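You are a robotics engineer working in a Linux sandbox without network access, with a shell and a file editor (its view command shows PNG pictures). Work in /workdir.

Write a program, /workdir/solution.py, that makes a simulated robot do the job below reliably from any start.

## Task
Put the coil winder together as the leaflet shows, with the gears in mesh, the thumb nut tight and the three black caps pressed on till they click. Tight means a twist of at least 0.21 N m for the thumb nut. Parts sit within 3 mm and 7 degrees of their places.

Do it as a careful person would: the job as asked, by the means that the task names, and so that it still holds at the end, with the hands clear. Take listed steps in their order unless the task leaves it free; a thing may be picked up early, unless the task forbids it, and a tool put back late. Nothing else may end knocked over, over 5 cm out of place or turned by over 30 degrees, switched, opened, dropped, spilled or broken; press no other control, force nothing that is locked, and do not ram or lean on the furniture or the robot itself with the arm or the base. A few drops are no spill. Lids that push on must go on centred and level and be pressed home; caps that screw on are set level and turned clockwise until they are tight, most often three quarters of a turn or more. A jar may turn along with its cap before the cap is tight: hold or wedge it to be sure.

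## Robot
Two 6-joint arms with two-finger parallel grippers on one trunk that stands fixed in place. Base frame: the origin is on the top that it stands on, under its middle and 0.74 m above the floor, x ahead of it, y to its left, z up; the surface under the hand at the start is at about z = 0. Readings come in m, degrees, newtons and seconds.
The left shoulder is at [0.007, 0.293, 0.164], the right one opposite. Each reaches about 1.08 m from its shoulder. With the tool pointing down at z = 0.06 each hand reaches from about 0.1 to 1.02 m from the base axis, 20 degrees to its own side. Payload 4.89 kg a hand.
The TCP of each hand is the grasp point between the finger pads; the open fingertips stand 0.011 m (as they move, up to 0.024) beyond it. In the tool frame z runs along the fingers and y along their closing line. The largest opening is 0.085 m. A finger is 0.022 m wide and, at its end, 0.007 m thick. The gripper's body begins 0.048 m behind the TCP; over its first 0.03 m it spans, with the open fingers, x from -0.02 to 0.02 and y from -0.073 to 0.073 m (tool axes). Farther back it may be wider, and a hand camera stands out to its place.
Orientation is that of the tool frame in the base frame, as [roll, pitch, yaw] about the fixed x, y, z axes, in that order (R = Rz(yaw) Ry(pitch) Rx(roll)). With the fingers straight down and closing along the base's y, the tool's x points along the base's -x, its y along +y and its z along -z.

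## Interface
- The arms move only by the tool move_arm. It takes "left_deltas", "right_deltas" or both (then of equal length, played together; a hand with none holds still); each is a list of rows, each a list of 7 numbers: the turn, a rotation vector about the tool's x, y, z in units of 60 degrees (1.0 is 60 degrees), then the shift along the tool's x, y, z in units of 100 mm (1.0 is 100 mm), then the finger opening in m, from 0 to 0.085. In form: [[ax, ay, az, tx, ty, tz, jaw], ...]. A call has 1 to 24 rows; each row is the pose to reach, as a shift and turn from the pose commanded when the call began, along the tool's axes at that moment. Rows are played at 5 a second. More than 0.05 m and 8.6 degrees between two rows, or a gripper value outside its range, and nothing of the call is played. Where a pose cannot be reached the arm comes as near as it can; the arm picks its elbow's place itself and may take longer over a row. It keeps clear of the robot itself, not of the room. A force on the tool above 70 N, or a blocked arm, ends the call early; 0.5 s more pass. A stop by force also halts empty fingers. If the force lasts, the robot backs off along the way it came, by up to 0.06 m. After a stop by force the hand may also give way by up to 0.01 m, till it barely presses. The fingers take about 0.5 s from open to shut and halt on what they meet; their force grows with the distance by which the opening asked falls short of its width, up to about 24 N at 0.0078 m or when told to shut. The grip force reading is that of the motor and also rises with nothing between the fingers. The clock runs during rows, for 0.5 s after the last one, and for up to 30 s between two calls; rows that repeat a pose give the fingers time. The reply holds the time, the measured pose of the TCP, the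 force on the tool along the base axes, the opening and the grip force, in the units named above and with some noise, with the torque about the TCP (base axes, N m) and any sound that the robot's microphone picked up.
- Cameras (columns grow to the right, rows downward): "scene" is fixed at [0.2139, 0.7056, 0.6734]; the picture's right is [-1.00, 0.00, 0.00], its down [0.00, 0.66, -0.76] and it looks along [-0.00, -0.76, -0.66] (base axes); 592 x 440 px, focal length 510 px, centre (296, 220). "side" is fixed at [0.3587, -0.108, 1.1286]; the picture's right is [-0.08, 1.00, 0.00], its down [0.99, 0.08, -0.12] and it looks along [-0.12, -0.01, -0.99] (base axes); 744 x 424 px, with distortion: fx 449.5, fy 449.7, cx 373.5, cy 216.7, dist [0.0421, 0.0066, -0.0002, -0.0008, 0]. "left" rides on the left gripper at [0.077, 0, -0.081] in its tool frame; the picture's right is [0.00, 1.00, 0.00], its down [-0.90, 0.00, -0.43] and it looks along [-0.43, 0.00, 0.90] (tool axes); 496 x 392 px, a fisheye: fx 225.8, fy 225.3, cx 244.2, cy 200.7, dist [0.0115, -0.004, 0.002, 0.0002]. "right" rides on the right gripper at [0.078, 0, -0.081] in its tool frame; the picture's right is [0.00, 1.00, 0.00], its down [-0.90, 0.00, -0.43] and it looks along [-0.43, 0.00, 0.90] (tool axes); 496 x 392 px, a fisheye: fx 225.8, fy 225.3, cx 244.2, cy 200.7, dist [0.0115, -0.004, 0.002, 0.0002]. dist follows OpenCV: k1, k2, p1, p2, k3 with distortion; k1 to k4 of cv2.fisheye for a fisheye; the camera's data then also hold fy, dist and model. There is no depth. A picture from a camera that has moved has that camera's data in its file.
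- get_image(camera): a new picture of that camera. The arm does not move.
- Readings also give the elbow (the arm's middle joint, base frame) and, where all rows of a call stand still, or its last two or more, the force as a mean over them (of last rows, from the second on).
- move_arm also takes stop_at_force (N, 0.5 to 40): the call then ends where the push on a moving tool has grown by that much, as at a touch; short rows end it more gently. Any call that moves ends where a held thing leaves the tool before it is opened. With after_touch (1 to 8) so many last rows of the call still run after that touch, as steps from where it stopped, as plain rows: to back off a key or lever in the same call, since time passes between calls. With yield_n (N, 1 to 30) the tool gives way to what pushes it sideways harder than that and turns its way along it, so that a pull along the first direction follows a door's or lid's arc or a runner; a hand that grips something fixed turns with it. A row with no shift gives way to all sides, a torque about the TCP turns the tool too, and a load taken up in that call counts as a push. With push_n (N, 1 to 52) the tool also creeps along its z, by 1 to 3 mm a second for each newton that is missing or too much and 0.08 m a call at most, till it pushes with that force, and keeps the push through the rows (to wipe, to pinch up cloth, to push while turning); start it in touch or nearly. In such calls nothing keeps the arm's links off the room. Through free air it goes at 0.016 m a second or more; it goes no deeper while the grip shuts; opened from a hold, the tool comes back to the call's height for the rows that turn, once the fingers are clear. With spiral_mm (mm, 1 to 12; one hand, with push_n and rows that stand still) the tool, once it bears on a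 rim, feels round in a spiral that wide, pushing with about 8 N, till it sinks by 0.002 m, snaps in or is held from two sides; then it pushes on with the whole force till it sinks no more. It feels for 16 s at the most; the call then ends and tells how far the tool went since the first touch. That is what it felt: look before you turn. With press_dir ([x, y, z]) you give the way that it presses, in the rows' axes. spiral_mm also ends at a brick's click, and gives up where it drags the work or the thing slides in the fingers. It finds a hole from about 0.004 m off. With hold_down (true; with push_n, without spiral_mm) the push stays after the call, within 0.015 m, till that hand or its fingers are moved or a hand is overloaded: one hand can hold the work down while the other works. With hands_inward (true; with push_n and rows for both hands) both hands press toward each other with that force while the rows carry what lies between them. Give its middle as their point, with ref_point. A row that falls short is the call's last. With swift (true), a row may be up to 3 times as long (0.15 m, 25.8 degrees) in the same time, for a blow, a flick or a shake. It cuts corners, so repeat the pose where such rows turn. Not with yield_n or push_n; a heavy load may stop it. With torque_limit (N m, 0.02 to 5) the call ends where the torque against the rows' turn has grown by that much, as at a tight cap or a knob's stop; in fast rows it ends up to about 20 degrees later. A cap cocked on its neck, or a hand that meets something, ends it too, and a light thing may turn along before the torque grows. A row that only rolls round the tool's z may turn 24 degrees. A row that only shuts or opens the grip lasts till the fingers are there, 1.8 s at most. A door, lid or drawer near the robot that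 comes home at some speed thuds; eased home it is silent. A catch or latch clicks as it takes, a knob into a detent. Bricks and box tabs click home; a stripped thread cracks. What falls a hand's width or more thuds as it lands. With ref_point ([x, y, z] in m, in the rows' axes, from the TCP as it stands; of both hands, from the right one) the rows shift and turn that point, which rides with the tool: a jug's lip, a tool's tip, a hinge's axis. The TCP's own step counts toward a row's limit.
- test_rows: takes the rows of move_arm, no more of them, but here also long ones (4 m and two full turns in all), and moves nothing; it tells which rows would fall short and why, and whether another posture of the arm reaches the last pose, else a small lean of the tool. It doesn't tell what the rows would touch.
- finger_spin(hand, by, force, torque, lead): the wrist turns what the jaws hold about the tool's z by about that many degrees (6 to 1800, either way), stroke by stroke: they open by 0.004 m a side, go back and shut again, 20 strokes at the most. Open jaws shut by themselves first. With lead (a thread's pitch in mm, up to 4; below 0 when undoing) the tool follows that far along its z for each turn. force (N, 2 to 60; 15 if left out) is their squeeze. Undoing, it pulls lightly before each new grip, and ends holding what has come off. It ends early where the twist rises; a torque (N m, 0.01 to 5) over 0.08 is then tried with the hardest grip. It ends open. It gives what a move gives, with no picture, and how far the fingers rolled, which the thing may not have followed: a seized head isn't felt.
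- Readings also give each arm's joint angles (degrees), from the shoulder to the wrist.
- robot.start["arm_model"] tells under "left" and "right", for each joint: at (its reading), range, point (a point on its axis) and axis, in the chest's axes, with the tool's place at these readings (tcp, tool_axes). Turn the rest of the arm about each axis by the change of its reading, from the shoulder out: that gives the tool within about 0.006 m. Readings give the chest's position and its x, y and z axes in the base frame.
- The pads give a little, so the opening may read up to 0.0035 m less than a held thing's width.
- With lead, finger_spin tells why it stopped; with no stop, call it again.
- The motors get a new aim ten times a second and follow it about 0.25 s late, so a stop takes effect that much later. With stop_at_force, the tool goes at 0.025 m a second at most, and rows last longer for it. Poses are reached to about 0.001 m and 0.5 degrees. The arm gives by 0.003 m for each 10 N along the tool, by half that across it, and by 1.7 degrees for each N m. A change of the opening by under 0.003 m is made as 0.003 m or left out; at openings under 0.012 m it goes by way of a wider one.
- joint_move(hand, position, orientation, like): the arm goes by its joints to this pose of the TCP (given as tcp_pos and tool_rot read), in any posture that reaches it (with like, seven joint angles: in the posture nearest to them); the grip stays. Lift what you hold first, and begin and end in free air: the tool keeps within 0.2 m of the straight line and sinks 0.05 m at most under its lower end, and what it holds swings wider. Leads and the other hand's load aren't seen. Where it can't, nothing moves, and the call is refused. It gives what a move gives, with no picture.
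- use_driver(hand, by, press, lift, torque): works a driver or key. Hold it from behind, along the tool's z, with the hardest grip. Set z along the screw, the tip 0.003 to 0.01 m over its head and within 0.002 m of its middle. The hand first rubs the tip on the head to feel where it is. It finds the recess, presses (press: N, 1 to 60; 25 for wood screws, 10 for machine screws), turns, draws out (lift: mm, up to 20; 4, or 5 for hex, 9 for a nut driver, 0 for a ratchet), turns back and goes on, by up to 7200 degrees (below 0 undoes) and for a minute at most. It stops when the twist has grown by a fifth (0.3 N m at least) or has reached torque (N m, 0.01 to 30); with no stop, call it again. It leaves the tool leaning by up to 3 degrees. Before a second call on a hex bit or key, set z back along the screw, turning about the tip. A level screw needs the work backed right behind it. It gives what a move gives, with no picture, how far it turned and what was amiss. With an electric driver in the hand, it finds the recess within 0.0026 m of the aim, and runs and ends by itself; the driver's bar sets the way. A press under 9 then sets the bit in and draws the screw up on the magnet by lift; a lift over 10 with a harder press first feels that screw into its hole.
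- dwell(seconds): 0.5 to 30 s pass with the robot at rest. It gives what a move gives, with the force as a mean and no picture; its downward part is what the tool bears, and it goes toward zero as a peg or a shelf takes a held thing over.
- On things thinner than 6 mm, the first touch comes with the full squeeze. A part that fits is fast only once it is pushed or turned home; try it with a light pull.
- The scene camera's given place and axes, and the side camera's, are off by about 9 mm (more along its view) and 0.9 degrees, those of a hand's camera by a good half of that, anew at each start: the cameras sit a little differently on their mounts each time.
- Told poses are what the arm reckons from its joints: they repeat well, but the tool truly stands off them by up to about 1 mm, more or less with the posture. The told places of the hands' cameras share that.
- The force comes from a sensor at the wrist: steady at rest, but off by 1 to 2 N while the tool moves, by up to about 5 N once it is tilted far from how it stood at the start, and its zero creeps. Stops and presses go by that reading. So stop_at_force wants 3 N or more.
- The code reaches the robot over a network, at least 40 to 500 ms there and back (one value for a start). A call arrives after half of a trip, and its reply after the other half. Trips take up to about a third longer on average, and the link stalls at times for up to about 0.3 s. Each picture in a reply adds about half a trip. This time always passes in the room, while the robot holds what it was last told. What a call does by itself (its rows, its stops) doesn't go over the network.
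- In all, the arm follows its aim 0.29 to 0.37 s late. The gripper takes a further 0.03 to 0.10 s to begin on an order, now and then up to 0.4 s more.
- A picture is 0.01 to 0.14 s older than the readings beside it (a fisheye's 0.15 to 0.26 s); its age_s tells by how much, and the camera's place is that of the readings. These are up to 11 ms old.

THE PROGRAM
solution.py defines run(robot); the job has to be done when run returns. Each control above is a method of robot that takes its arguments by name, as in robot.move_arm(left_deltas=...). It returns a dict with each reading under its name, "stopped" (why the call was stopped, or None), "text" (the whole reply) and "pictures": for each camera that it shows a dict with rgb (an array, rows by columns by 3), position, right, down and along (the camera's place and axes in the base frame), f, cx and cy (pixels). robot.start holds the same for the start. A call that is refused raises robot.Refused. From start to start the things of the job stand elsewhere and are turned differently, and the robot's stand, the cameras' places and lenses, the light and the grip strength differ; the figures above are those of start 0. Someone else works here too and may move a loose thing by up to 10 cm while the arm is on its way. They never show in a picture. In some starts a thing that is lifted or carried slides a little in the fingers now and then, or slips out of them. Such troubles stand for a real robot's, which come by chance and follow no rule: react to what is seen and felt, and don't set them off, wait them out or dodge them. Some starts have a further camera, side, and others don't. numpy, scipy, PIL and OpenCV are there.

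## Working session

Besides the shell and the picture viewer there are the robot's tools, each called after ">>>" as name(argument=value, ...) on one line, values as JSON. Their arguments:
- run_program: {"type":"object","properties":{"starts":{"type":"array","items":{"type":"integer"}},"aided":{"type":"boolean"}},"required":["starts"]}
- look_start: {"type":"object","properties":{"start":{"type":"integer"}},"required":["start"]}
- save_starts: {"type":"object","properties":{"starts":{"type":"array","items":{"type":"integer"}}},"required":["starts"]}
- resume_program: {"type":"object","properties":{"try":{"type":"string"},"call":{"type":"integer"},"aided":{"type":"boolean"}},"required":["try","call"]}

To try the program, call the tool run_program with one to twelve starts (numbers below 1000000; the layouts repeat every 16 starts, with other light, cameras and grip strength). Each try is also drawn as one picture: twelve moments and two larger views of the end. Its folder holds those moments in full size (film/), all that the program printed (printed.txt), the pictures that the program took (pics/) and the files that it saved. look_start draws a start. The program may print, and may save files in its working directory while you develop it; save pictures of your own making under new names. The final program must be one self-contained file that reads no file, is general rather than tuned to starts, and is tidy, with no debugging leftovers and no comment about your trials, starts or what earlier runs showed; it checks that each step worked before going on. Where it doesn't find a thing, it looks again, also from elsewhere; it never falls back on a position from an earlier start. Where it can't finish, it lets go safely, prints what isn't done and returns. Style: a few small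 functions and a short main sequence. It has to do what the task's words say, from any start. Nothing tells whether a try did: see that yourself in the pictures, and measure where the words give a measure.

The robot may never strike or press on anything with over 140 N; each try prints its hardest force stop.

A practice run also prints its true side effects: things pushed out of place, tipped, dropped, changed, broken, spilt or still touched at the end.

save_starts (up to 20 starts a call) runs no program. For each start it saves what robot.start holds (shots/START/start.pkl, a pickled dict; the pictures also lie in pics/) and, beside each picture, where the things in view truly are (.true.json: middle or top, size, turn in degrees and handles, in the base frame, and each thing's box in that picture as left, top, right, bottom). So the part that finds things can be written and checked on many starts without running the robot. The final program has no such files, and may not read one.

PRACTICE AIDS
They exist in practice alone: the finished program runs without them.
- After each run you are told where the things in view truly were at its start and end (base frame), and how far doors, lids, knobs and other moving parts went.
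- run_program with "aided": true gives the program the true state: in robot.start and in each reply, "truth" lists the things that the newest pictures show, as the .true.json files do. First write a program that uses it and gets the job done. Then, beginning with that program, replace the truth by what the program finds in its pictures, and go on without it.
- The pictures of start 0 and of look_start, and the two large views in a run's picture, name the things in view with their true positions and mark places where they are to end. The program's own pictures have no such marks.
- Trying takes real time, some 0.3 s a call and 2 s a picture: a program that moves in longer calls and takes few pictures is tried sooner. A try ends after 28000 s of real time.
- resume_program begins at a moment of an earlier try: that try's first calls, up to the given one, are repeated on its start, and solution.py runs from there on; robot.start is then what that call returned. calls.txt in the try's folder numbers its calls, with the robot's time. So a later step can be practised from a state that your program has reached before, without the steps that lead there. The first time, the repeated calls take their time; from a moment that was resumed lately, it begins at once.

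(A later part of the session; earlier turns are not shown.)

```bash
cd /workdir/dev; cat p6_pick.py p7_fallen.py
```

```text
# ---------------------------------------------------------------- finding and taking upright parts

LIFT = 0.06
LEAST_LEAN, MOST_LEAN = -24.0, 60.0


def outlooks(hand, near):
    """Pictures of the bench from one place after another, the nearer place first."""
    places = sorted([hand.home, np.array([0.40, hand.base[1], 0.30])], key=lambda place: apart(place, near))
    hand.jaw = OPEN
    for which, yaw in ((0, 0.0), (1, 0.0), (1, 90.0), (1, -90.0), (0, -90.0), (0, 90.0)):
        hand.travel(places[which], yaw)
        view = hand.look()
        hand.bench.survey(view)
        yield view


def off_base(hand, view, part, pose):
    """Is this a part of its own, rather than something that stands on the base?"""
    face = pose[:3] + part.face * UP
    for z in (DECK, 0.04, 0.07, 0.094):
        seen = face + (view.place - face) * (z - face[2]) / (view.place[2] - face[2])
        u, v, _ = turn(-hand.base[3]).apply(seen - hand.base[:3])
        if abs(u) < 0.14 and abs(v) < (0.055 if z == DECK else 0.03):
            return False
    return True


def standing(hand, part):
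    """Places where the part seems to stand: clear sightings at once, doubtful ones after all outlooks."""
    doubtful = []
    for view in outlooks(hand, hand.base if part is HOLDER else hand.home):
        found = [sight for sight in loose(view, part, view.place, 0.3, 0.002) if off_base(hand, view, part, sight[0])]
        note("outlook", [(p[:3].round(3).tolist(), round(m, 2)) for p, m in found[:3]])
        if found and found[0][1] > 0.42:
            yield found.pop(0)[0]
        doubtful += found
    tried = []
    for pose, merit in sorted(doubtful, key=lambda sight: -sight[1]):
        if merit > 0.3 and len(tried) < 3 and all(apart(pose, other) > 0.02 for other in tried):
            tried.append(pose)
            yield pose


def grasp_pose(part, foot, yaw, lean):
    """Where the TCP has to be; a leaning finger takes the part near its lowest corner."""
    aside = 0.008 * min(lean / 30.0, 1.0)
    contact = foot[:3] + (part.tips + (0.011 - aside) * np.sin(np.radians(lean))) * UP
    return contact + tool(yaw, lean).apply([aside, 0.0, -fingertips(part.width)])


def approaches(hand, foot):
    """The yaws and leans with which the hand can take a part here, the handiest first."""
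    outward = bearing(foot[:3] - hand.root)
    for lean in range(0, 45, 4):
        for aside in sorted(range(-90, 91, 15), key=abs):
            if hand.can_reach(at_height(foot, 0.1 if lean else CLEAR), outward + aside, lean):
                yield outward + aside, lean


def first_free(hand, grasp, width, options):
    """The first of these yaws and leans with which the arm gets to its grasp clear of the winder and the robot."""
    options = list(options)
    roomy = (angles for angles in options if min(hand.room(grasp(*angles) + z * UP, *angles, opening, wary=False)
                                                 for z, opening in ((0.0, width + 0.014), (LIFT, OPEN))) > 0.002)
    for yaw, lean in islice(chain(roomy, options), 40):
        pos = grasp(yaw, lean)
        above = pos - LIFT * tool(yaw, lean).apply(UP)
        if hand.may_go([[*mark, yaw, lean] for mark in (above, pos, pos + LIFT * UP)]):
            return yaw, lean
        note("not free", round(yaw), lean)
    raise Trouble("it lies out of reach")


def unevenness(view, centre, yaw, near, far):
    """How far a strip as wide as a finger, which leads away from centre, is from plain ground."""
    strip = np.array(list(product(np.arange(near, far, 0.002), np.arange(-0.012, 0.013, 0.002), [0.0])))
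    colours = view.colours(view.pixels(centre + turn(yaw).apply(strip)))
    return 1.0 - painted(colours, "ground").mean() + colours.std(0).max() / 60


def clutter(view, contact, width, yaw):
    """How much is in the way of the two fingers."""
    near, far = width / 2 + 0.004, width / 2 + 0.015
    return max(0.45, *(unevenness(view, contact, yaw + side, near, far) for side in (-90, 90)))


def hover(hand, part, pose):
    """Goes over a part and looks again, following it if it has moved; gives its pose and the picture, or None."""
    hand.jaw, blind = OPEN, []
    for _ in range(4):
        options = sorted(approaches(hand, pose), key=lambda option: any(abs(option[0] - yaw) < 55 for yaw in blind))
        yaw, lean = first_free(hand, partial(grasp_pose, part, pose), part.width, options)
        above = grasp_pose(part, pose, yaw, lean) - LIFT * tool(yaw, lean).apply(UP)
        hand.travel(at_height(above, 0.11 if lean else CLEAR), yaw, lean, height=0.11 if lean else CLEAR)
        if hand.move(above, yaw, lean, stop_at_force=5):
            break
        view = hand.look()
        found = loose(view, part, pose, 0.11, 0.0012)
        note("hover", [(p[:3].round(4).tolist(), round(m, 2)) for p, m in found[:3]])
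        found = [sight for sight in found if sight[1] > 0.43 and off_base(hand, view, part, sight[0])]
        if found:
            aim, pose = pose, max(found, key=lambda sight: sight[1] - 5 * apart(sight[0], pose))[0]
            if apart(aim, pose) < 0.012:
                return pose, view
        elif blind:
            break
        else:
            blind.append(yaw)
            back_out(hand)
    back_out(hand)


def back_out(hand):
    """Comes upright and clear of everything, away from the arm's foot."""
    hand.rise(0.1)
    if apart(hand.pos, hand.root) < 0.29:
        hand.go(at_height(hand.home, CLEAR), lean=hand.lean)
    hand.rise(CLEAR)
    if abs(hand.lean) > 2:
        hand.go(hand.pos)


def close_on(hand, part, width):
    """Squeezes the part, the soft pad lightly; tells whether there is something of that width between the fingers."""
    hand.grip(width - (0.0035 if part is PAD else 0.014))
    return hand.holds and hand.width > width - 0.0045


def take(hand, part, foot, yaw, lean):
    hand.jaw = min(part.width + 0.014, OPEN)
    grasp = grasp_pose(part, foot, yaw, lean)
    hand.go(grasp - 0.045 * tool(yaw, lean).apply(UP), yaw, lean)
    if hand.move(grasp, yaw, lean, stop_at_force=5):
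        if hand.pos[2] - grasp[2] > part.face - part.tips - 0.0065:
            hand.misses.append((foot, yaw))
            raise Trouble("the fingers met something beside it")
        hand.go(hand.pos + 0.002 * UP, yaw, lean)
    if not close_on(hand, part, part.width) or hand.width > part.width + 0.0045:
        raise Trouble("it is not in the hand")
    hand.part, hand.slant, hand.askew = part, lean, 180.0
    hand.load = hand.rot.inv().apply(foot[:3] - hand.pos) * [1, 0, 1]


def release(hand):
    hand.grip(hand.width + 0.014)
    hand.part = None
    hand.rise(hand.pos[2] + LIFT)


def missed(hand, place, yaw, radius=0.01):
    """How often a move like this one has failed here."""
    return sum(apart(place, there) < radius and abs(wrap(yaw - tried, 180.0)) < 25 for there, tried in hand.misses)


def bare_spot(hand, leans):
    """A bare spot on the bench, and a yaw at which the hand has room for these leans over it."""
    def drawback(spot, yaw):
        gap = min(hand.room(spot + (0.025 - lean / 6000) * UP, yaw, lean, 0.07) for lean in leans)
        return (apart(spot, hand.home) + 0.5 * apart(spot, hand.base) + 0.0005 * abs(yaw)
                - 30 * min(gap, 0.012) + 9 * (gap < 0.002) + missed(hand, spot, yaw, 0.1))

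    spots = [np.array([x, y, 0.0]) for x in np.arange(0.15, 0.56, 0.025) for y in np.arange(-0.4, 0.41, 0.025)]
    options = [(spot, yaw) for spot in filter(hand.bench.bare, spots) for yaw in range(-120, 121, 15)
               if all(hand.can_reach(spot + z * UP, yaw, lean) for z in (0.015, CLEAR) for lean in leans)]
    for spot, yaw in sorted(options, key=lambda option: drawback(*option))[:60]:
        if hand.may_go([[*spot[:2], z, yaw, lean] for lean in leans for z in (CLEAR, 0.015)]):
            note("lane", spot.round(3), yaw, round(drawback(spot, yaw), 3), np.round(leans))
            return spot, yaw
    raise Trouble("there is no room to set it down")


def carry(hand, pos, yaw, lean):
    """Brings a load to pos, leaning the hand only once it is there."""
    back_out(hand)
    if abs(lean) > 2:
        hand.travel(at_height(pos, CLEAR), yaw)
    hand.travel(pos, yaw, lean)


def put_down(hand):
    """Sets what the hand holds on a bare spot, as near upright as the hand can turn it; gives that spot."""
    back_out(hand)
    lean = np.clip(hand.slant - 90.0 * (hand.part is MANDREL), 0.0, MOST_LEAN)
    again = hand.part is MANDREL or abs(hand.slant - lean) > hand.part.leeway
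    spot, yaw = bare_spot(hand, (LEAST_LEAN * again, 0.0, lean))
    pos = spot - tool(yaw, lean).apply(hand.load)
    hand.misses.append((spot, yaw))
    carry(hand, at_height(pos, max(pos[2] + 0.02, 0.045)), yaw, lean)
    hand.misses.pop()
    hand.touch(at_height(pos, 0.005), lean)
    release(hand)
    back_out(hand)
    return spot


def grasp_angles(hand, part, pose, view):
    """The yaw and lean for a grasp; the crank is taken with its handle in line with the camera."""
    options = list(approaches(hand, pose))
    outward, lean = options[0]
    options.sort(key=lambda option: clutter(view, pose[:3] + part.tips * UP, part.width, option[0])
                 + missed(hand, pose, option[0]) + 0.02 * option[1] + 0.001 * abs(option[0] - hand.yaw))
    if part is CRANK and not lean and not missed(hand, pose, handle(view, pose)):
        options.insert(0, (outward + wrap(handle(view, pose) - outward, 180.0), 0))
    return first_free(hand, partial(grasp_pose, part, pose), part.width, options)


def take_upright(hand, part, pose):
    """Takes a part that stands near pose, setting it down in between if it cannot be taken as it has to go on."""
    for moved in range(3):
        sight = hover(hand, HOLDER if part is MANDREL else part, pose)
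        if not sight and not moved:
            return
        if not sight:
            break
        pose, view = sight
        if part is MANDREL:
            return take(hand, part, at_height(pose, 0.004), hand.yaw, 0.0)
        yaw, lean = grasp_angles(hand, part, pose, view)
        take(hand, part, pose, yaw, lean)
        if part is CRANK:
            hand.askew = wrap(handle(view, pose) - yaw)
        if not lean and abs(wrap(hand.askew, 180.0)) < 5:
            return
        pose = put_down(hand)
    raise Trouble("it could not be taken afresh")


# ---------------------------------------------------------------- parts that have fallen

def drum(radius, bottom, top):
    return np.r_[circle(radius, bottom, 20)[0], circle(radius, top, 20)[0]]


def silhouette(drums, shape):
    mask = np.zeros(shape, np.uint8)
    for pixels in np.round(16 * drums).astype(np.int32):
        cv2.fillConvexPoly(mask, cv2.convexHull(pixels), 1, shift=4)
    return mask


def fringe(mask):
    return cv2.dilate(mask, np.ones((21, 21))) - cv2.dilate(mask, np.ones((7, 7)))


def clues(hand, view, part):
    """The picture at twice its size as 1 where the part may be, -1 for ground and 0.3 for other things."""
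    pixels = np.stack(np.meshgrid(*(np.arange(2 * size) / 2 for size in view.rgb.shape[1::-1])), -1)
    colours = cv2.GaussianBlur(view.colours(pixels), (0, 0), 1.2)
    known = np.array([[x, y, 0.0] + drum(radius + 0.001, min(DECK, top / 2), top)
                      for x, y, radius, top in hand.columns.values()])
    own = painted(colours, {SPOOL: "grey", MANDREL: "grey", PLATE: "yellow"}.get(part, part.paint))
    own &= silhouette(2 * view.pixels(known), own.shape) == 0
    light = colours.mean(2)
    ground = painted(colours, "ground") & (light > 0.7 * cv2.medianBlur(light.astype(np.uint8), 121))
    return (np.select([own, ground], [1.0, -1.0], 0.3) * view.free(pixels)).astype(np.float32)


def sample(picture, pixels):
    return map_coordinates(picture, 2 * np.moveaxis(pixels, -1, 0)[::-1], order=0)


def tries_at(hand, place):
    return sum(apart(place, there) < 0.02 for there, _ in hand.misses)


def strays(hand, part):
    """Places of small patches in the part's colour that lie where there was bare ground, those near the mishap first."""
    mishap = hand.base if hand.mishap is None else hand.mishap
    views, found, tried = list(outlooks(hand, hand.home)), [], []
    holders = [sight for view in views[:2] for sight in loose(view, HOLDER, hand.base, 0.3, 0.002)
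               if sight[1] > 0.35 and off_base(hand, view, HOLDER, sight[0])]
    if holders:
        x, y = max(holders, key=lambda sight: sight[1])[0][:2]
        hand.columns.update(holder=(x, y, 0.033, HOLDER.face), pin=(x, y, 0.007, 0.01 if part is MANDREL else 0.06))
    for view in views:
        points, _, seen = view.plan(at_height(view.place, 0.012), 0.4, 0.002)
        flat = np.moveaxis(points, -1, 0)
        sought = seen & (flat[0] > 0.09) & (apart(flat, hand.root) > 0.14) & (apart(flat, hand.root) < 0.75)
        own = sample(clues(hand, view, part), view.pixels(points)) > 0.9
        blobs = label(own)[0]
        own &= (np.bincount(blobs.ravel())[blobs] < 1800) & (hand.bench.height(points, False) < 0.02)
        found += [patch for patch in patches(points, own, sought, part.body[0][0], 0.0, 0.2)
                  if painted(ring(view, patch[0], 0.06, 0.0), "ground").mean() > 0.5]

    def doubt(centre, score):
        return apart(centre, mishap) - 0.3 * score - 0.1 * sum(s for other, s in found if apart(other, centre) < 0.02)

    for centre, score in sorted(found, key=lambda patch: doubt(*patch)):
        if len(tried) < 4 and tries_at(hand, centre) < 5 and all(apart(centre, other) > 0.025 for other in tried):
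            tried.append(centre)
            note("stray", centre.round(3), round(score, 2))
            yield centre


def views_round(hand, centre):
    """Close pictures of a place from three sides, as far as the hand gets round it."""
    outward = bearing(centre - hand.root)
    options = sorted(product(range(-80, 81, 20), (0.02, 0.06, 0.09), (0.065, 0.09, 0.115, CLEAR), (0.28, 0.32, 0.36)),
                     key=lambda option: abs(option[0]) + 1000 * sum(option[1:]))
    hand.jaw, views = OPEN, {}
    for side in (-115, 0, 115):
        for aside, back, z, reach in options:
            yaw = outward + side + aside
            pos = at_height(centre - back * heading(yaw), z)
            pos += max(reach - apart(pos, hand.root), 0.0) * heading(bearing(pos - hand.root))
            ahead, beside, _ = turn(-yaw).apply(centre - pos)
            in_sight = abs(beside) < 0.015 or ahead < -0.03
            if (in_sight and all(abs(yaw - other) > 30 for other in views) and hand.room(pos, yaw, 0.0, OPEN) > 0.008
                    and hand.can_reach(at_height(pos, CLEAR), yaw, 0.0)
                    and hand.may_go([[*at_height(pos, CLEAR), yaw, 0.0], [*pos, yaw, 0.0]])):
                hand.travel(pos, yaw)
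                views[yaw] = hand.look()
                break
    return list(views.values())


def stands_flat(views, part, near):
    """Where the part's foot is, if the pictures agree that it stands on the mat or on a tray's floor."""
    sights = [pose[:3] for view in views for pose, merit in loose(view, part, near, 0.02, 0.0012)[:1] if merit > 0.44]
    note("flat", len(sights), np.ptp(sights, axis=0).max().round(4) if sights else 0)
    if len(sights) > 1 and np.ptp(sights, axis=0).max() < 0.0045:
        return np.mean(sights, 0)


def fit_shape(views, maps, part, near):
    """The centre and axis at which the part's shape covers the clues best, and how well (1 at best)."""
    radius, bottom, top = part.body[0]
    middle = np.average([(a + b) / 2 for _, a, b in part.body], weights=[r * r * (b - a) for r, a, b in part.body])
    shape = np.array([drum(*cylinder) for cylinder in part.body]) - middle * UP
    ticks = np.arange(-0.024, 0.025, 0.002)
    grid = at_height(near, 0.0) + np.array(list(product(ticks, ticks, np.arange(0.004, 0.06, 0.002))))
    centre = grid[np.argmax(sum(sample(cv2.GaussianBlur(clue, (0, 0), 1400 * radius), view.pixels(grid))
                                for view, clue in zip(views, maps)))]
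    corners = [np.clip(2 * view.pixels(centre) - 150, 0, np.flip(maps[0].shape) - 300).astype(int) for view in views]
    crops = [clue[y:y + 300, x:x + 300] for clue, (x, y) in zip(maps, corners)]

    def cover(x):
        points = centre + 0.01 * x[:3] + shape @ Rotation.from_rotvec([*x[3:], 0.0]).as_matrix().T
        return [silhouette(2 * view.pixels(points) - corner, crop.shape)
                for view, corner, crop in zip(views, corners, crops)]

    def cost(x):
        awry = abs(np.hypot(*x[3:]) - np.pi / 2) if part is CAP else 0.0
        return 2000 * awry - sum(cv2.mean(crop, mask)[0] * cv2.countNonZero(mask)
                                 for crop, mask in zip(crops, cover(x)))

    def refine(x, size, count):
        simplex = x + size * np.eye(6, 5)
        return minimize(cost, x, method="Nelder-Mead", options={"initial_simplex": simplex, "maxfev": count}).x

    tilts = [(90, 20)] if part is CAP else [(10, 120), (50, 30), (90, 20), (130, 30), (170, 120)]
    starts = [np.r_[0, 0, 0, np.radians(tilt) * heading(yaw)[:2]] for tilt, gap in tilts for yaw in range(0, 360, gap)]
    rough = sorted((refine(x, 0.3, 60) for x in sorted(starts, key=cost)[:30]), key=cost)
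    best = min((refine(refine(x, 0.2, 120), 0.1, 120) for x in rough[:6]), key=cost)
    merits = [cv2.mean(crop, mask)[0] - cv2.mean(np.float32(crop > 0.9), fringe(mask))[0]
              for crop, mask in zip(crops, cover(best))]
    axis = Rotation.from_rotvec([*best[3:], 0.0]).apply(UP)
    return centre + 0.01 * best[:3] + ((bottom + top) / 2 - middle) * axis, axis, np.mean(merits)


def cap_axis(views, centre, axis):
    """A fallen cap lies on its side or on its top; its foot is the end with the bore."""
    along = heading(bearing(axis))
    upward, forward, backward = (bore_shows(views, centre, end) for end in (UP, along, -along))
    note("bore", np.round([upward, forward, backward], 2))
    return -UP if upward > 0.3 else along if backward > forward else -along


def examine(hand, views, part, near):
    """The centre and the axis (from foot to top) of a part that does not stand as it should, and their merit."""
    centre, axis, merit = fit_shape(views, [clues(hand, view, part) for view in views], part, near)
    level = abs(axis[2]) > 0.9
    if part is CAP:
        axis = cap_axis(views, centre, axis)
    elif part in REVERSIBLE:
        axis *= np.sign(axis[2])
    elif part in (NUT, IDLER, CRANK) and abs(axis[2]) > 0.35:
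        upended = hand.bench.bare(centre) if level else part is not NUT
        axis *= np.sign(axis[2]) * (-1.0 if upended else 1.0)
    note("lie", centre.round(4), "tilt", round(np.degrees(np.arccos(axis[2]))), "to", round(bearing(axis)), "merit", round(merit, 2))
    return centre, axis, merit


def slant_of(part, axis, yaw, lean):
    """The lean that stands a part with this axis upright, once it is taken at this yaw and lean."""
    tilt = np.degrees(np.arctan2(axis @ heading(yaw), axis[2]))
    return MOST_LEAN + wrap(lean - tilt - MOST_LEAN, 180.0 if part in REVERSIBLE and abs(tilt) > 45 else 360.0)


def seize(hand, part, centre, axis, view):
    """Takes a fallen part, if it can in such a way that leaning the hand will stand it up."""
    radius, bottom, top = part.body[0]

    def span(yaw):
        crooked = abs(axis @ heading(yaw + 90))
        return 2 * radius * np.sqrt(abs(1 - crooked ** 2)) + (top - bottom) * crooked

    def grasp(yaw, lean, depth=0.002):
        return centre + tool(yaw, lean).apply([np.clip(0.003 + lean / 4000, 0.0, 0.008), 0.0,
                                               depth - fingertips(span(yaw))])

    def drawback(yaw, lean):
        crooked = abs(axis @ heading(yaw + 90))
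        short = max(abs(slant_of(part, axis, yaw, lean) - MOST_LEAN / 2) - MOST_LEAN / 2, 90 * crooked ** 2)
        gap = hand.room(grasp(yaw, lean), yaw, lean, span(yaw) + 0.012)
        return (min(crooked, 1.3 - crooked if len(part.body) == 1 else 1.0) * (0.6 if part is CAP else 2.0)
                + (short > part.leeway) * (0.2 + 0.006 * short) + 0.004 * abs(lean)
                + (gap < 0.002) * (1.0 - 40 * gap) + missed(hand, centre, yaw)
                + 0.5 * clutter(view, centre, span(yaw), yaw))

    yaws = bearing(axis) + np.arange(-360, 361, 15)
    options = [(yaw, lean) for yaw in yaws for lean in np.arange(LEAST_LEAN, 45, 8)
               if hand.can_reach(at_height(centre, 0.1), yaw, lean)]
    yaw, lean = first_free(hand, grasp, 2 * radius, sorted(options, key=lambda option: drawback(*option)))
    note("seize", round(yaw), lean, "slant", round(slant_of(part, axis, yaw, lean)), "drawback", round(drawback(yaw, lean), 2))
    hand.jaw = min(span(yaw) + 0.012, OPEN)
    back = -tool(yaw, lean).apply(UP)
    hand.travel(at_height(grasp(yaw, lean) + 0.04 * back, CLEAR), yaw, lean)
    hand.misses.append((centre, yaw))
    if (hand.move(grasp(yaw, lean) + 0.04 * back, yaw, lean, stop_at_force=6)
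            or hand.touch(grasp(yaw, lean, 0.007), lean)):
        hand.go(hand.pos + 0.0015 * back, yaw, lean)
    if (hand.pos - grasp(yaw, lean)) @ back > 0.006 or not close_on(hand, part, min(span(yaw), 2 * radius)):
        raise Trouble("the fingers did not get hold of it")
    hand.misses.pop()
    hand.part, hand.slant, hand.askew = part, slant_of(part, axis, yaw, lean), -35.0
    hand.load = (hand.rot.inv().apply(centre - hand.pos) * [1, 0, 1]
                 - (bottom + top) / 2 * tool(0.0, hand.slant).inv().apply(UP))


def draw_out(hand, part, centre, views):
    """Draws a hemmed-in part into the open under the shut fingertips; gives its new place, or None."""
    radius = part.body[0][0]
    way = min(range(0, 360, 15), key=lambda yaw: missed(hand, centre, yaw) + np.median(
        [unevenness(view, at_height(centre, RIM), yaw, radius + 0.004, radius + 0.04) for view in views]))
    top = centre + 0.003 * heading(way) + (0.005 + fingertips(0.0)) * UP
    options = [angles for angles in approaches(hand, top) if hand.room(top, *angles, 0.0, wary=False) > 0.002]
    if not options:
        return None
    yaw, lean = min(options, key=lambda option: option[1] + 0.1 * abs(wrap(option[0] - way - 90, 180.0)))
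    top += fingertips(0.0) * (-UP - tool(yaw, lean).apply(UP))
    note("draw out", way, round(yaw), lean)
    hand.misses.append((centre, way))
    hand.jaw = 0.0
    hand.travel(at_height(top, CLEAR), yaw, lean)
    if not hand.move(top + 0.03 * UP, yaw, lean, stop_at_force=6) and hand.touch(top - 0.008 * UP, lean):
        hand.move(hand.pos + 0.035 * heading(way), lean=lean, pace=0.15, push_n=4)
    back_out(hand)
    return centre + 0.025 * heading(way)


def righted(hand, part):
    """Finds fallen parts and stands them up on a bare spot; a mandrel, which cannot stand, is kept in the hand."""
    for place in strays(hand, part):
        for _ in range(6):
            views = views_round(hand, place)
            hemmed_in = tries_at(hand, place) % 2
            foot = None if part is MANDREL or hemmed_in else stands_flat(views, part, place)
            if foot is not None:
                yield foot
            if len(views) < 2:
                break
            centre, axis, merit = examine(hand, views, part, place)
            if merit < 0.24:
                break
            place = draw_out(hand, part, centre, views) if hemmed_in or merit < 0.45 else None
            if place is None and merit < 0.35:
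                break
            if place is None:
                seize(hand, part, centre, axis, views[0])
                if part is MANDREL and 0 < hand.slant < MOST_LEAN + part.leeway:
                    yield centre
                place = put_down(hand)


def pick(hand, part):
    """Finds the part and takes it; after a mishap it is first looked at from all sides."""
    searches = [standing(hand, HOLDER if part is MANDREL else part), righted(hand, part)]
    for pose in chain(*searches[::1 if hand.mishap is None else -1]):
        if not hand.part:
            take_upright(hand, part, pose)
        if hand.part:
            return
    raise Trouble("it was not found")
```

```bash
cd /workdir/dev; cat p8_fit.py; cat final.sh build.sh show.sh; cat spy.py
```

```text
# ---------------------------------------------------------------- fitting parts

SPOOL_POST = (-0.0976, 0.0, 0.088)            # tips of the posts on the base
PULLEY_POST = (-0.0356, -0.022, 0.059)
PINION_POST = (0.0162, 0.0, 0.030)
IDLER_POST = (0.0467, 0.0, 0.046)
CRANK_POST = (0.0912, 0.0, 0.046)
CHUCK = (0.0162, 0.0, 0.0518)
TABS = ((-0.146, 0.0, 0.005), (0.146, 0.0, 0.005))


@dataclass
class Step:
    part: Part
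    post: tuple
    seat: float                   # height of the part's foot once it is set on
    finish: object = None         # what has to be done to it then


def over(hand, step, z, yaw):
    """Where the TCP has to be for the held part's foot to stand over its post at this height."""
    return at_height(hand.on_base(step.post), z) - tool(yaw, hand.slant).apply(hand.load)


def line_up(hand, step):
    yaw = wrap(hand.base[3] - hand.askew)
    carry(hand, over(hand, step, step.post[2] + 0.012, yaw), yaw, hand.slant)


def mesh(hand, step):
    """Turns a gear to and fro under a light push until its teeth have dropped between its neighbour's."""
    yaw = hand.yaw
    for aside in (20, -20, 25, -25, 25, -25):
        if hand.foot[2] > step.seat + 0.007:
            hand.move(hand.pos, yaw + aside, pace=0.35, push_n=3)
            note("foot", round(hand.foot[2], 4))
    hand.touch(over(hand, step, step.seat - 0.003, hand.yaw))
    if hand.foot[2] > step.seat + 0.007:
        raise Trouble("its teeth did not mesh")
    if step.part is CRANK:
        hand.move(over(hand, step, hand.foot[2] + 0.0005, yaw), yaw, pace=0.5)


def lower(hand, step):
    """Slides the held part down its post, feeling for the bore if it bears on the tip, and lets it go."""
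    entered = max(step.post[2] - 0.005, step.seat + 0.0015)
    goal = over(hand, step, step.seat - 0.003, hand.yaw)
    hand.touch(at_height(goal, max(goal[2], step.post[2] - 0.045)), hand.slant)
    note("foot", round(hand.foot[2], 4), "seat", step.seat)
    for width in (4, 8):
        if hand.foot[2] > entered:
            hand.still(push_n=8, spiral_mm=width, press_dir=hand.rot.inv().apply(-UP).tolist())
            note("foot", round(hand.foot[2], 4))
    if hand.foot[2] > entered:
        raise Trouble("it did not go on")
    if step.part in (IDLER, CRANK):
        mesh(hand, step)
    release(hand)


def height_in(view, step, post):
    """The height of the part's foot on its post as this picture shows it, or None."""
    part = step.part
    if part in (CAP, MANDREL):
        dark = min(painted(ring(view, at_height(post, step.seat), radius, z), "black").mean()
                   for radius, z in ((0.004, part.face - 0.006), (0.003, part.face)))
        note("on post", round(dark, 2))
        return step.seat if dark > 0.75 else None
    if part.lobes:
        sights = [(teeth(view, part, at_height(post, z)), z) for z in np.arange(step.seat - 0.002, post[2], 0.001)]
        note("on post", np.round(max(sights), 4), "seat", step.seat)
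        return max(sights)[1] if max(sights)[0] > 23 else None
    sights = []
    for z in np.arange(step.seat - 0.008 * (part is NUT), post[2] + 0.001, 0.003):
        pose, _, share = settle(view, part.rims, np.r_[post[:2], z, 0.0], (2.5, 1.5), (0.0005, 0.0005, 0.002, 0.001))
        face = ring(view, pose, 0.7 * part.radius, part.face)
        own, glare = painted(face, part.paint), face.min(1) > 200
        if share > (0.5 if part is SPOOL else 0.25) and own.mean() > 0.3 and (own | glare).mean() > 0.8 - 0.3 * share:
            sights.append((share, pose[2]))
    note("on post", np.round(max(sights, default=(0, 0)), 4), "seat", step.seat)
    return max(sights, default=(0.0, None))[1]


def on_post(hand, step):
    """The height of the part's foot on its post, or None; shiny parts get a second look against glare."""
    post = hand.on_base(step.post)
    above = at_height(post, max(post[2] + 0.045 + 0.02 * (step.part in (SPOOL, MANDREL)), 0.11))
    hand.jaw = OPEN
    if abs(hand.lean) > 2:
        back_out(hand)
    for askew in (180,) if step.part.paint == "black" else (180, 130):
        hand.travel(above, hand.base[3] + askew, height=above[2] if apart(above, hand.pos) < 0.01 else CLEAR)
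        height = height_in(hand.look(), step, post)
        if height:
            return height


def retake(hand, step, height):
    take(hand, step.part, at_height(hand.on_base(step.post), height), hand.base[3] + 180, 0.0)


def tighten(hand, step, height):
    """Spins the nut down its thread until the wrist feels the twist."""
    retake(hand, step, height)
    hand.part, hand.jaw = None, NUT.width + 0.014
    for _ in range(6):
        stopped = hand.read(hand.robot.finger_spin(hand=hand.side, by=1800, force=24, torque=0.3, lead=1.5))
        if stopped:
            break
        hand.move(at_height(hand.on_base(step.post), hand.pos[2]))
    release(hand)
    if "torque asked" not in str(stopped) or (on_post(hand, step) or 1.0) > 0.0805:
        raise Trouble("it is not tight")


def press(hand, step, height):
    """Presses the cap with shut fingertips, harder and harder until it clicks."""
    hand.grip(0.0)
    top = at_height(hand.on_base(step.post), height + CAP.face + fingertips(0.0))
    hand.go(top + 0.008 * UP)
    hand.touch(top - 0.004 * UP)
    note("cap top off", round(hand.pos[2] - top[2], 4))
    for force in (15, 30, 48):
        if not hand.clicks:
            hand.still(7, push_n=force)
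    note("cap top off", round(hand.pos[2] - top[2], 4), hand.clicks)
    hand.rise(hand.pos[2] + LIFT)
    if not hand.clicks:
        raise Trouble("it did not click")


STEPS = [Step(PAD, SPOOL_POST, 0.014), Step(SPOOL, SPOOL_POST, 0.022), Step(PAD, SPOOL_POST, 0.062),
         Step(PLATE, SPOOL_POST, 0.070), Step(NUT, SPOOL_POST, 0.0854, tighten), Step(PULLEY, PULLEY_POST, 0.035),
         Step(PINION, PINION_POST, 0.0158), Step(IDLER, IDLER_POST, 0.0158), Step(CRANK, CRANK_POST, 0.0158),
         Step(CAP, PULLEY_POST, 0.051, press), Step(CAP, IDLER_POST, 0.0385, press),
         Step(CAP, CRANK_POST, 0.0385, press), Step(MANDREL, CHUCK, 0.037)]


def map_winder(hand, done):
    """Notes the posts with their washers, the tabs and the parts that are on so far as things in the way."""
    posts = (SPOOL_POST, PULLEY_POST, PINION_POST, IDLER_POST, CRANK_POST)
    columns = [(post, 0.004, post[2]) for post in posts] + [(post, 0.008, 0.016) for post in posts]
    columns += [(tab, 0.016, tab[2]) for tab in TABS]
    columns += [((u, -0.045, 0.0), 0.009, DECK) for u in np.arange(0.03, 0.1, 0.01)]
    columns += [(step.post, radius, min(step.seat + top, 0.094)) for step in done for radius, _, top in step.part.body]
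    columns += [(np.add(step.post, [0.018, 0, 0]), 0.008, 0.054) for step in done if step.part is CRANK]
    hand.columns.update(enumerate((*hand.on_base(place)[:2], radius, top) for place, radius, top in columns))


def let_go(hand):
    """Sets down what the hand still holds and comes clear."""
    if hand.part and hand.holds:
        hand.mishap = put_down(hand)
    else:
        release(hand)
        back_out(hand)


def fit(hand, step):
    """Does one step of the leaflet, going by what the hand's camera shows on the post after each move."""
    hand.clicks, hand.mishap = 0, None
    for attempt in range(12):
        try:
            if hand.part or hand.pos[2] < 0.1 or abs(hand.lean) > 2:
                let_go(hand)
            height = on_post(hand, step) if attempt else None
            if height is None:
                if attempt and hand.mishap is None:
                    hand.mishap = hand.pos
                pick(hand, step.part)
                line_up(hand, step)
                lower(hand, step)
            elif height > step.seat + (0.006 if step.part.lobes else 0.011):
                retake(hand, step, height)
                lower(hand, step)
            else:
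                return step.finish and step.finish(hand, step, height)
        except Trouble as trouble:
            print(f"{step.part.name}: {trouble}")
            note("TROUBLE", step.part.name, trouble)
            hand.mishap = hand.pos
    raise Trouble(f"the {step.part.name} could not be fitted")


def withdraw(hand):
    try:
        if hand.part or hand.pos[2] < 0.1:
            let_go(hand)
        hand.park()
    except (Trouble, hand.robot.Refused) as trouble:
        print(f"the {hand.side} hand could not be parked: {trouble}")


def run(robot):
    left, right = Hand(robot, "left"), Hand(robot, "right")
    done = []
    try:
        for hand, other in ((right, left), (left, right)):
            other.park()
            find_base(hand)
        for step in STEPS:
            robot.tag = step.part.name
            note("STEP", step.part.name)
            hand, other = (left, right) if step.part in (PAD, SPOOL, PLATE, NUT, PULLEY) else (right, left)
            other.park()
            map_winder(hand, done)
            fit(hand, step)
            done.append(step)
    except (Trouble, robot.Refused) as trouble:
        print(f"{trouble}; not done:", ", ".join(step.part.name for step in STEPS[len(done):]))
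        note("GAVE UP", trouble)
    withdraw(left)
    withdraw(right)
#!/bin/bash
cd /workdir/dev
cat p1_head.py p2_view.py p3_hand.py p4_base.py p5_parts.py p6_pick.py p7_fallen.py p8_fit.py | grep -v -E '^\s*(note\(|robot\.tag)' | cat -s > /tmp/raw.py
python - <<'PY'
import re
s = open('/tmp/raw.py').read()
s = re.sub(r'\n\n(?=(def |class |@dataclass|# -----))', '\n\n\n', s)
s = re.sub(r'(\n(?:def|class) [^\n]*\n(?:(?:    [^\n]*)?\n)*?)\n(?=[A-Z])', lambda m: m.group(1).rstrip('\n') + '\n\n\n', s)
open('/workdir/solution.py', 'w').write(s.rstrip('\n') + '\n')
PY
python -m pyflakes ../solution.py 2>/dev/null; python -c "import ast;ast.parse(open('/workdir/solution.py').read())"
awk 'length > 120 {print FILENAME": "FNR": "length}' ../solution.py; grep -n -E 'note\(|\.tag|open\(|pickle' ../solution.py; wc -l ../solution.py
#!/bin/bash
cd /workdir/dev; cat p1_head.py p2_view.py p3_hand.py p4_base.py p5_parts.py p6_pick.py p7_fallen.py p8_fit.py "$@" > ../solution.py; python -m pyflakes ../solution.py 2>/dev/null; python -c "import ast;ast.parse(open('/workdir/solution.py').read())"
show () 
{ 
    awk -v a=$2 -v b=$3 '/^[0-9]/{n=$1} n>=a && n<=b' ../runs/$1/log.txt | grep -v "^# outlook" | sed -E 's/np.float64//g; s/; the commanded.*//' | cut -c1-${4:-190};
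    echo
}


import pickle, time as _time
np.set_printoptions(suppress=True, linewidth=200, precision=4)
BUDGET = 1500
_LOG = open('log.txt', 'w')
def note(*a):
    print('#', *a, file=_LOG, flush=True)
class Spy:
    def __init__(self, robot):
        self.r, self.start, self.Refused, self.n, self.truth, self.hands, self.tag = robot, robot.start, robot.Refused, 0, {}, {}, ''
    def __getattr__(self, name):
        f = getattr(self.r, name)
        def call(**k):
            import sys
            self.n += 1
            if self.n > BUDGET: raise SystemExit('budget')
            fr = sys._getframe(1); who = []
            while fr and fr.f_code.co_name not in ('run', 'job', 'main'):
                if fr.f_code.co_name not in ('play', '_hand_play', 'move', 'go', 'still', '<listcomp>', '<genexpr>', '<lambda>'): who.append(fr.f_code.co_name)
                fr = fr.f_back
            r = f(**k)
            side = k.get('camera') or k.get('hand') or ('left' if 'left_deltas' in k else 'right' if 'right_deltas' in k else self.side)
            self.side = side
            opts = {a: b for a, b in k.items() if 'deltas' not in a and a not in ('camera', 'hand')}
            if name == 'get_image':
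                h = self.hands.get(side)
                pickle.dump(dict(pic=r['pictures'][side], p=h.pos, R=h.rot.as_matrix(), truth=r.get('truth'), w=h.width, mount=h.mount, gain=h.gain.copy(), side=side, base=h.base, load=h.load, who=who, tag=self.tag), open(f'{self.n:03d}.pkl', 'wb'))
                new = []
                for t in r.get('truth') or []:
                    key = (t['name'], tuple(t['centre']), t['tilt'])
                    if key not in self.truth and self.truth: new.append(f"{t['name']} {[round(c*1e3) for c in t['centre']]} yaw {t['yaw']} tilt {t['tilt']}")
                for t in r.get('truth') or []: self.truth[t['name'], tuple(t['centre']), t['tilt']] = 1
                print(f"{self.n} {side[0]} LOOK {'<'.join(who[1:3])} {'; '.join(new)}", file=_LOG, flush=True)
            elif name != 'test_rows':
                extra = ' '.join(l for l in r['text'].split('\n') if not l.startswith(('left_', 'right_', 'chest', 'time_s', 'head pan', 'left joints', 'right joints')))
                import re
                extra = re.sub(r'(hardest press of base, trunk or arm so far: 0 N )?stops so far: \d+(, the hardest at \d+ N)?', '', extra)
                e = r[side + '_tool_rot']; R = Rotation.from_euler('xyz', e, degrees=True)
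                print(f"{self.n} {side[0]} {r['time_s']:.0f}s {'<'.join(who[:2])} {name if name != 'move_arm' else ''}{opts or ''} p={(np.array(r[side + '_tcp_pos']) * 1e3).round(1)} y={wrap(bearing(R.apply([0, 1, 0])) - 90):.1f} t={np.degrees(np.arccos(min(1, -R.apply(UP)[2]))):.1f} F={r[side + '_contact_force']} Tz={r[side + '_ft_torque'][2]} w={r[side + '_gripper_width'] * 1e3:.1f} g={r[side + '_gripper_force']} {extra.replace('the commanded pose', '').replace('the force on the tool changed by as much as was asked;  now lies on the row', 'FORCE').replace(chr(39) + 's line, as far along as the tool got', '')[:400]}", file=_LOG, flush=True)
            return r
        return call
def _elbow(h, pos, rot):
    back = -rot.apply(UP); wrist = pos + 0.242 * back - h.root; reach = np.hypot(*wrist[:2])
    ahead = heading(bearing(wrist) + h.outward * np.degrees(np.arcsin(min(1, 0.134 / reach))))
    tilt = np.arctan2(back @ ahead, back[2])
    out, up = wrist @ ahead - 0.1 * np.cos(tilt), wrist[2] - 0.164 + 0.1 * np.sin(tilt)
    span = np.hypot(out, up)
    return h.outward * 0.425 * np.cos(np.arctan2(up, out) + np.arccos(min((0.425 ** 2 + span ** 2 - 0.392 ** 2) / (0.85 * span), 1.0))) * ahead[1]
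_play = Hand.play
def _hand_play(self, poses, **o):
    e = max(_elbow(self, *p) for p in poses)
    if e > 0.062 and self.side == 'right': note('ELBOW', round(e, 3), self.robot.n + 1)
    return _play(self, poses, **o)
Hand.play = _hand_play
_init = Hand.__init__
def _hand_init(self, robot, side):
    _init(self, robot, side); robot.hands[side] = self
Hand.__init__ = _hand_init
_run = run
def run(robot):
    try: _run(Spy(robot))
    except SystemExit: print('BUDGET')
```

```bash
cd /workdir/dev; ls ../runs | tail -12; grep -n -E "TROUBLE|GAVE|seize|stray|lie" ../runs/033_start303/log.txt | cut -c1-220 | head -30; source show.sh; grep -n "robot's body" ../runs/033_start303/log.txt | head -3 | cut -c1-600
```

```text
032_start219
032_start221
032_start231
032_start234
033_start214
033_start300
033_start301
033_start302
033_start303
033_start304
033_start305
033_start306
74:# TROUBLE brake pad stopped in row 4 (left hand): the held thing left the tool; the commanded pose is now the measured one
86:83 l LOOK outlooks<strays 
88:85 l LOOK outlooks<strays 
90:87 l LOOK outlooks<strays 
93:90 l LOOK outlooks<strays 
95:92 l LOOK outlooks<strays 
98:95 l LOOK outlooks<strays 
99:# stray [0.422 0.201 0.012] 0.9
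296:# TROUBLE guide pulley stopped in row 3 (left hand): the held thing left the tool; the commanded pose is now the measured one
311:292 l LOOK outlooks<strays 
313:294 l LOOK outlooks<strays 
315:296 l LOOK outlooks<strays 
318:299 l LOOK outlooks<strays 
320:301 l LOOK outlooks<strays 
323:304 l LOOK outlooks<strays 
324:# stray [0.239 0.431 0.012] 0.74
338:# lie [0.2175 0.3781 0.0114] tilt 1 to -21 merit 0.7
340:# seize 39 40.0 slant 39 drawback 3.12
341:322 l 701s travel<seize  p=[339.3 409.6 134.8] y=58.7 t=0.1 F=[-0.5, 1.0, -0.4] Tz=0.0 w=46.4 g=0.2 
342:323 l 703s travel<seize  p=[339.9 409.7 134.8] y=39.2 t=39.9 F=[1.0, 0.7, -0.5] Tz=0.0 w=46.4 g=0.0 
343:324 l 705s travel<seize  p=[242.9 399.3 134.8] y=39.2 t=40.3 F=[1.8, 0.6, -0.8] Tz=-0.04 w=46.4 g=0.0 
344:325 l 709s seize<righted {'stop_at_force': 6} p=[242.9 398.9  64.1] y=39.3 t=40.0 F=[1.2, 0.5, -0.3] Tz=-0.01 w=46.4 g=0.0 
345:326 l 714s touch<seize {'stop_at_force': 4} p=[221.2 380.9  28.7] y=39.2 t=39.8 F=[2.0, 0.3, -0.4] Tz=-0.06 w=46.4 g=0.1 
346:327 l 715s touch<seize {'stop_at_force': 4} p=[221.2 380.9  28.7] y=39.3 t=40.0 F=[1.9, 0.2, -0.8] Tz=-0.07 w=46.4 g=0.1 
349:# TROUBLE guide pulley a place is out of the left hand's reach
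351:# TROUBLE guide pulley a place is out of the left hand's reach
353:# TROUBLE guide pulley a place is out of the left hand's reach
355:# TROUBLE guide pulley a place is out of the left hand's reach
357:# TROUBLE guide pulley a place is out of the left hand's reach
359:# TROUBLE guide pulley a place is out of the left hand's reach
348:329 l 718s rise<back_out  p=[220.6 380.6  32.5] y=39.3 t=39.9 F=[1.7, 0.3, -0.8] Tz=-0.06 w=33.5 g=22.5 left hand out of reach, approached as far as the arm can: row 1 (row 1: the arm would meet the robot's body; short by 0.019 m and 0.0 degrees)
350:330 l 719s rise<back_out  p=[220.6 380.6  32.5] y=39.3 t=40.0 F=[1.8, 0.2, -1.0] Tz=-0.08 w=33.5 g=23.1 left hand out of reach, approached as far as the arm can: row 1 (row 1: the arm would meet the robot's body; short by 0.034 m and 0.0 degrees)
352:331 l 720s rise<back_out  p=[220.6 380.6  32.5] y=39.3 t=40.0 F=[1.7, 0.4, -0.9] Tz=-0.06 w=33.5 g=22.8 left hand out of reach, approached as far as the arm can: row 1 (row 1: the arm would meet the robot's body; short by 0.034 m and 0.0 degrees)
```

```bash
cd /workdir/runs; for r in 028* 032* 033*; do echo "$r: $(grep -E 'TROUBLE' $r/log.txt | sed -E 's/# TROUBLE //; s/stopped in row [0-9]+ \((left|right) hand\)//; s/; the commanded.*//' | cut -c1-50 | sort | uniq -c | tr -s ' ' | tr '\n' ';' | cut -c1-260)"; done; sed -n 66,84p 033_start303/log.txt | cut -c1-230
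```

```text
028_start100:  1 idler gear it is not in the hand; 1 pressure plate : the held thing left the tool;
028_start101:  1 pressure plate the fingers met something beside it;
028_start103:  1 brake pad it is not in the hand; 1 idler gear it is not in the hand;
028_start104:  5 idler gear it was not found; 1 idler gear the fingers did not get hold of it;
028_start105: 
032_start104:  1 brake pad the fingers met something beside it;
032_start208: 
032_start213: 
032_start214:  1 brake pad it is not in the hand; 1 pressure plate : the force on the tool passed its ; 5 pressure plate a place is out of the left hand's r; 6 pressure plate the fingers did not get hold of it;
032_start219: 
032_start221: 
032_start231:  1 brake pad : the held thing left the tool; 1 guide pulley it is not in the hand;
032_start234: 
033_start214: 
033_start300:  1 pressure plate : the held thing left the tool;
033_start301: 
033_start302:  1 brake pad it is not in the hand;
033_start303:  1 brake pad : the held thing left the tool; 1 guide pulley : the held thing left the tool; 11 guide pulley a place is out of the left hand's rea;
033_start304: 
033_start305: 
033_start306: 
66 l 105s travel<hover  p=[425.3 199.7 134.4] y=-31.1 t=0.0 F=[-0.2, 0.6, -0.4] Tz=-0.01 w=85.3 g=0.1 
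67 l 108s hover<take_upright {'stop_at_force': 5} p=[424.8 199.9  83.9] y=-31.1 t=0.0 F=[-0.6, 0.3, 0.8] Tz=0.01 w=84.8 g=0.1 
68 l LOOK hover<take_upright brake pad [425, 199, 4] yaw 152.0 tilt 0
# hover [([0.424, 0.1996, 0.0], np.float64(0.89)), ([0.3441, 0.2952, 0.004], np.float64(0.75))]
70 l 110s take<take_upright  p=[423.5 199.6  68.7] y=-31.1 t=0.1 F=[0.2, 0.3, 0.5] Tz=0.01 w=54.0 g=0.0 
71 l 113s take<take_upright {'stop_at_force': 5} p=[423.6 199.4  23.7] y=-31.1 t=0.0 F=[0.4, 0.5, -0.3] Tz=-0.01 w=54.0 g=0.0 
72 l 115s grip<close_on  p=[423.5 199.3  24.1] y=-31.5 t=0.0 F=[0.4, 1.0, 0.2] Tz=-0.01 w=38.0 g=1.6 stopped in row 3 (left hand): the held thing left the tool;  is now the measured one
73 l 116s rise<back_out  p=[423.2 199.4  99.8] y=-31.5 t=0.1 F=[-0.5, 0.3, -0.2] Tz=0.0 w=38.8 g=0.0 stopped in row 4 (left hand): the held thing left the tool;  is now the measured one
# TROUBLE brake pad stopped in row 4 (left hand): the held thing left the tool; the commanded pose is now the measured one
74 l 118s grip<release  p=[423.2 199.4  99.9] y=-31.5 t=0.1 F=[-0.3, 0.3, -0.2] Tz=0.0 w=52.8 g=0.0 
75 l 119s rise<release  p=[423.2 199.5 159.8] y=-31.5 t=0.1 F=[-0.2, 0.3, -0.2] Tz=-0.01 w=52.8 g=0.2 
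76 l 120s travel<on_post  p=[423.6 199.2 135.1] y=-31.5 t=0.1 F=[0.4, 0.9, 0.1] Tz=0.01 w=85.3 g=0.1 
77 l 125s travel<on_post  p=[326.6 127.9 135. ] y=90.0 t=0.1 F=[0.1, -0.2, 0.5] Tz=-0.01 w=85.3 g=0.0 
78 l LOOK on_post<fit 
# on post [0 0] seat 0.014
79 l 128s travel<on_post  p=[326.3 127.9 132.7] y=39.8 t=0.1 F=[0.3, 0.3, 0.2] Tz=0.0 w=85.3 g=0.1 
80 l LOOK on_post<fit 
# on post [0 0] seat 0.014
81 l 131s travel<outlooks  p=[370.4 340.  135.6] y=0.1 t=0.3 F=[-0.1, 0.5, -0.2] Tz=0.0 w=85.3 g=0.1 
```

```bash
cd /workdir/runs; for r in 028_start103 032_start214 033_start302 032_start231; do grep -B4 -E 'TROUBLE brake pad' $r/log.txt | cut -c1-200; echo; done; echo; for r in 028* 032* 033*; do awk '/^# STEP/{p=$3 $4} /grip<close_on/ && p=="brakepad" {match($0,/w=[0-9.]+ g=[0-9.]+/); printf "%s; ", substr($0,RSTART,RLENGTH)}' $r/log.txt; done; echo; grep -l -E "close_on" 0[01]*/log.txt | head -30 | tr '\n' ' '
```

```text
# hover [([0.2564, 0.364, 0.004], np.float64(0.9))]
91 l 172s take<take_upright  p=[270.2 360.2  73.8] y=-16.0 t=16.2 F=[0.0, -0.3, 0.5] Tz=-0.02 w=54.0 g=0.0 
92 l 175s take<take_upright {'stop_at_force': 5} p=[258.4 363.3  29.3] y=-15.9 t=15.9 F=[-0.1, -0.1, 0.7] Tz=0.0 w=54.0 g=0.0 
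93 l 177s grip<close_on  p=[258.6 363.3  29.8] y=-15.9 t=15.9 F=[-0.1, -0.4, 0.6] Tz=-0.02 w=37.6 g=0.6 stopped in row 3 (left hand): the held thing left the tool;  is now the measured one
# TROUBLE brake pad it is not in the hand

# hover [([0.2105, 0.3463, 0.004], np.float64(0.82))]
48 l 74s take<take_upright  p=[230.2 336.8  71. ] y=-26.2 t=24.1 F=[-0.1, -1.5, 0.6] Tz=-0.07 w=54.4 g=0.0 
49 l 76s take<take_upright {'stop_at_force': 5} p=[213.2 344.8  30.5] y=-26.2 t=23.8 F=[0.3, -1.4, 0.6] Tz=-0.06 w=54.4 g=0.1 
50 l 78s grip<close_on  p=[213.3 344.8  30.5] y=-26.2 t=23.8 F=[0.1, -1.6, 0.5] Tz=-0.07 w=36.3 g=0.1 
# TROUBLE brake pad it is not in the hand

# hover [([0.437, 0.294, 0.004], np.float64(0.72))]
264 l 414s take<take_upright  p=[437.3 294.5  73. ] y=-18.4 t=0.2 F=[-0.6, 0.6, 0.1] Tz=0.02 w=54.0 g=0.0 
265 l 417s take<take_upright {'stop_at_force': 5} p=[436.9 293.6  27. ] y=-18.4 t=0.4 F=[-0.6, 0.6, 0.1] Tz=0.02 w=54.0 g=0.0 
266 l 418s grip<close_on  p=[437.1 293.8  27.5] y=-18.8 t=0.4 F=[-0.3, 0.6, 0.2] Tz=0.03 w=38.5 g=0.2 stopped in row 3 (left hand): the held thing left the tool;  is now the measured one
# TROUBLE brake pad it is not in the hand

95 l 148s take<take_upright {'stop_at_force': 5} p=[258.5 363.6  30.2] y=-15.7 t=16.2 F=[0.7, 0.0, -0.4] Tz=0.04 w=54.4 g=0.2 
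96 l 150s grip<close_on  p=[258.5 363.6  30.4] y=-15.7 t=16.2 F=[0.7, -0.2, 0.5] Tz=0.02 w=37.1 g=1.5 
97 l 151s rise<back_out  p=[258.6 363.5  99.4] y=-15.7 t=16.2 F=[0.3, 0.2, -0.6] Tz=0.03 w=37.1 g=1.8 
98 l 153s back_out<put_down  p=[369.1 339.1 134.8] y=-15.7 t=16.4 F=[0.7, -0.7, -0.1] Tz=-0.01 w=36.7 g=1.3 stopped in row 5 (left hand): the held thing left the tool;  is now the measured one
# TROUBLE brake pad stopped in row 5 (left hand): the held thing left the tool; the commanded pose is now the measured one


w=37.2 g=0.9; w=37.6 g=2.1; w=37.2 g=1.4; w=37.7 g=1.9; w=37.7 g=2.5; w=37.7 g=2.6; w=37.2 g=2.5; w=37.6 g=0.6; w=36.8 g=1.8; w=37.2 g=2.5; w=37.2 g=2.3; w=36.7 g=1.6; w=37.3 g=2.0; w=36.3 g=3.2; w=36.8 g=3.0; w=37.2 g=2.3; w=36.4 g=2.3; w=36.6 g=2.2; w=36.6 g=2.7; w=36.6 g=2.1; w=37.1 g=2.0; w=36.7 g=3.1; w=37.1 g=2.5; w=36.3 g=0.1; w=38.0 g=3.6; w=37.2 g=2.6; w=37.2 g=2.7; w=37.2 g=2.6; w=37.2 g=1.9; w=37.2 g=2.3; w=37.2 g=2.4; w=37.2 g=2.6; w=37.1 g=1.3; w=37.1 g=1.5; w=37.4 g=1.2; w=36.4 g=2.2; w=37.2 g=2.1; w=36.8 g=1.2; w=36.4 g=2.5; w=37.2 g=2.2; w=37.2 g=1.9; w=37.6 g=2.4; w=36.7 g=2.8; w=37.2 g=1.3; w=36.0 g=2.6; w=37.2 g=3.0; w=37.2 g=2.7; w=36.7 g=2.2; w=37.2 g=1.9; w=38.5 g=0.2; w=37.2 g=2.2; w=37.2 g=1.9; w=38.0 g=1.6; w=37.2 g=2.4; w=37.2 g=2.1; w=37.2 g=1.6; w=36.7 g=2.6; w=37.6 g=2.3; w=37.3 g=1.7; w=37.0 g=1.8; w=37.3 g=2.3; w=36.8 g=2.3; w=37.1 g=2.2; w=37.1 g=2.0; 
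015_start10/log.txt 015_start12/log.txt 015_start26/log.txt 015_start7/log.txt 016_start10/log.txt 016_start12/log.txt 016_start3/log.txt 016_start7/log.txt 017_start10/log.txt 017_start14/log.txt 018_start1/log.txt 018_start5/log.txt 018_start8/log.txt 019_start1/log.txt 019_start5/log.txt 019_start8/log.txt 
```

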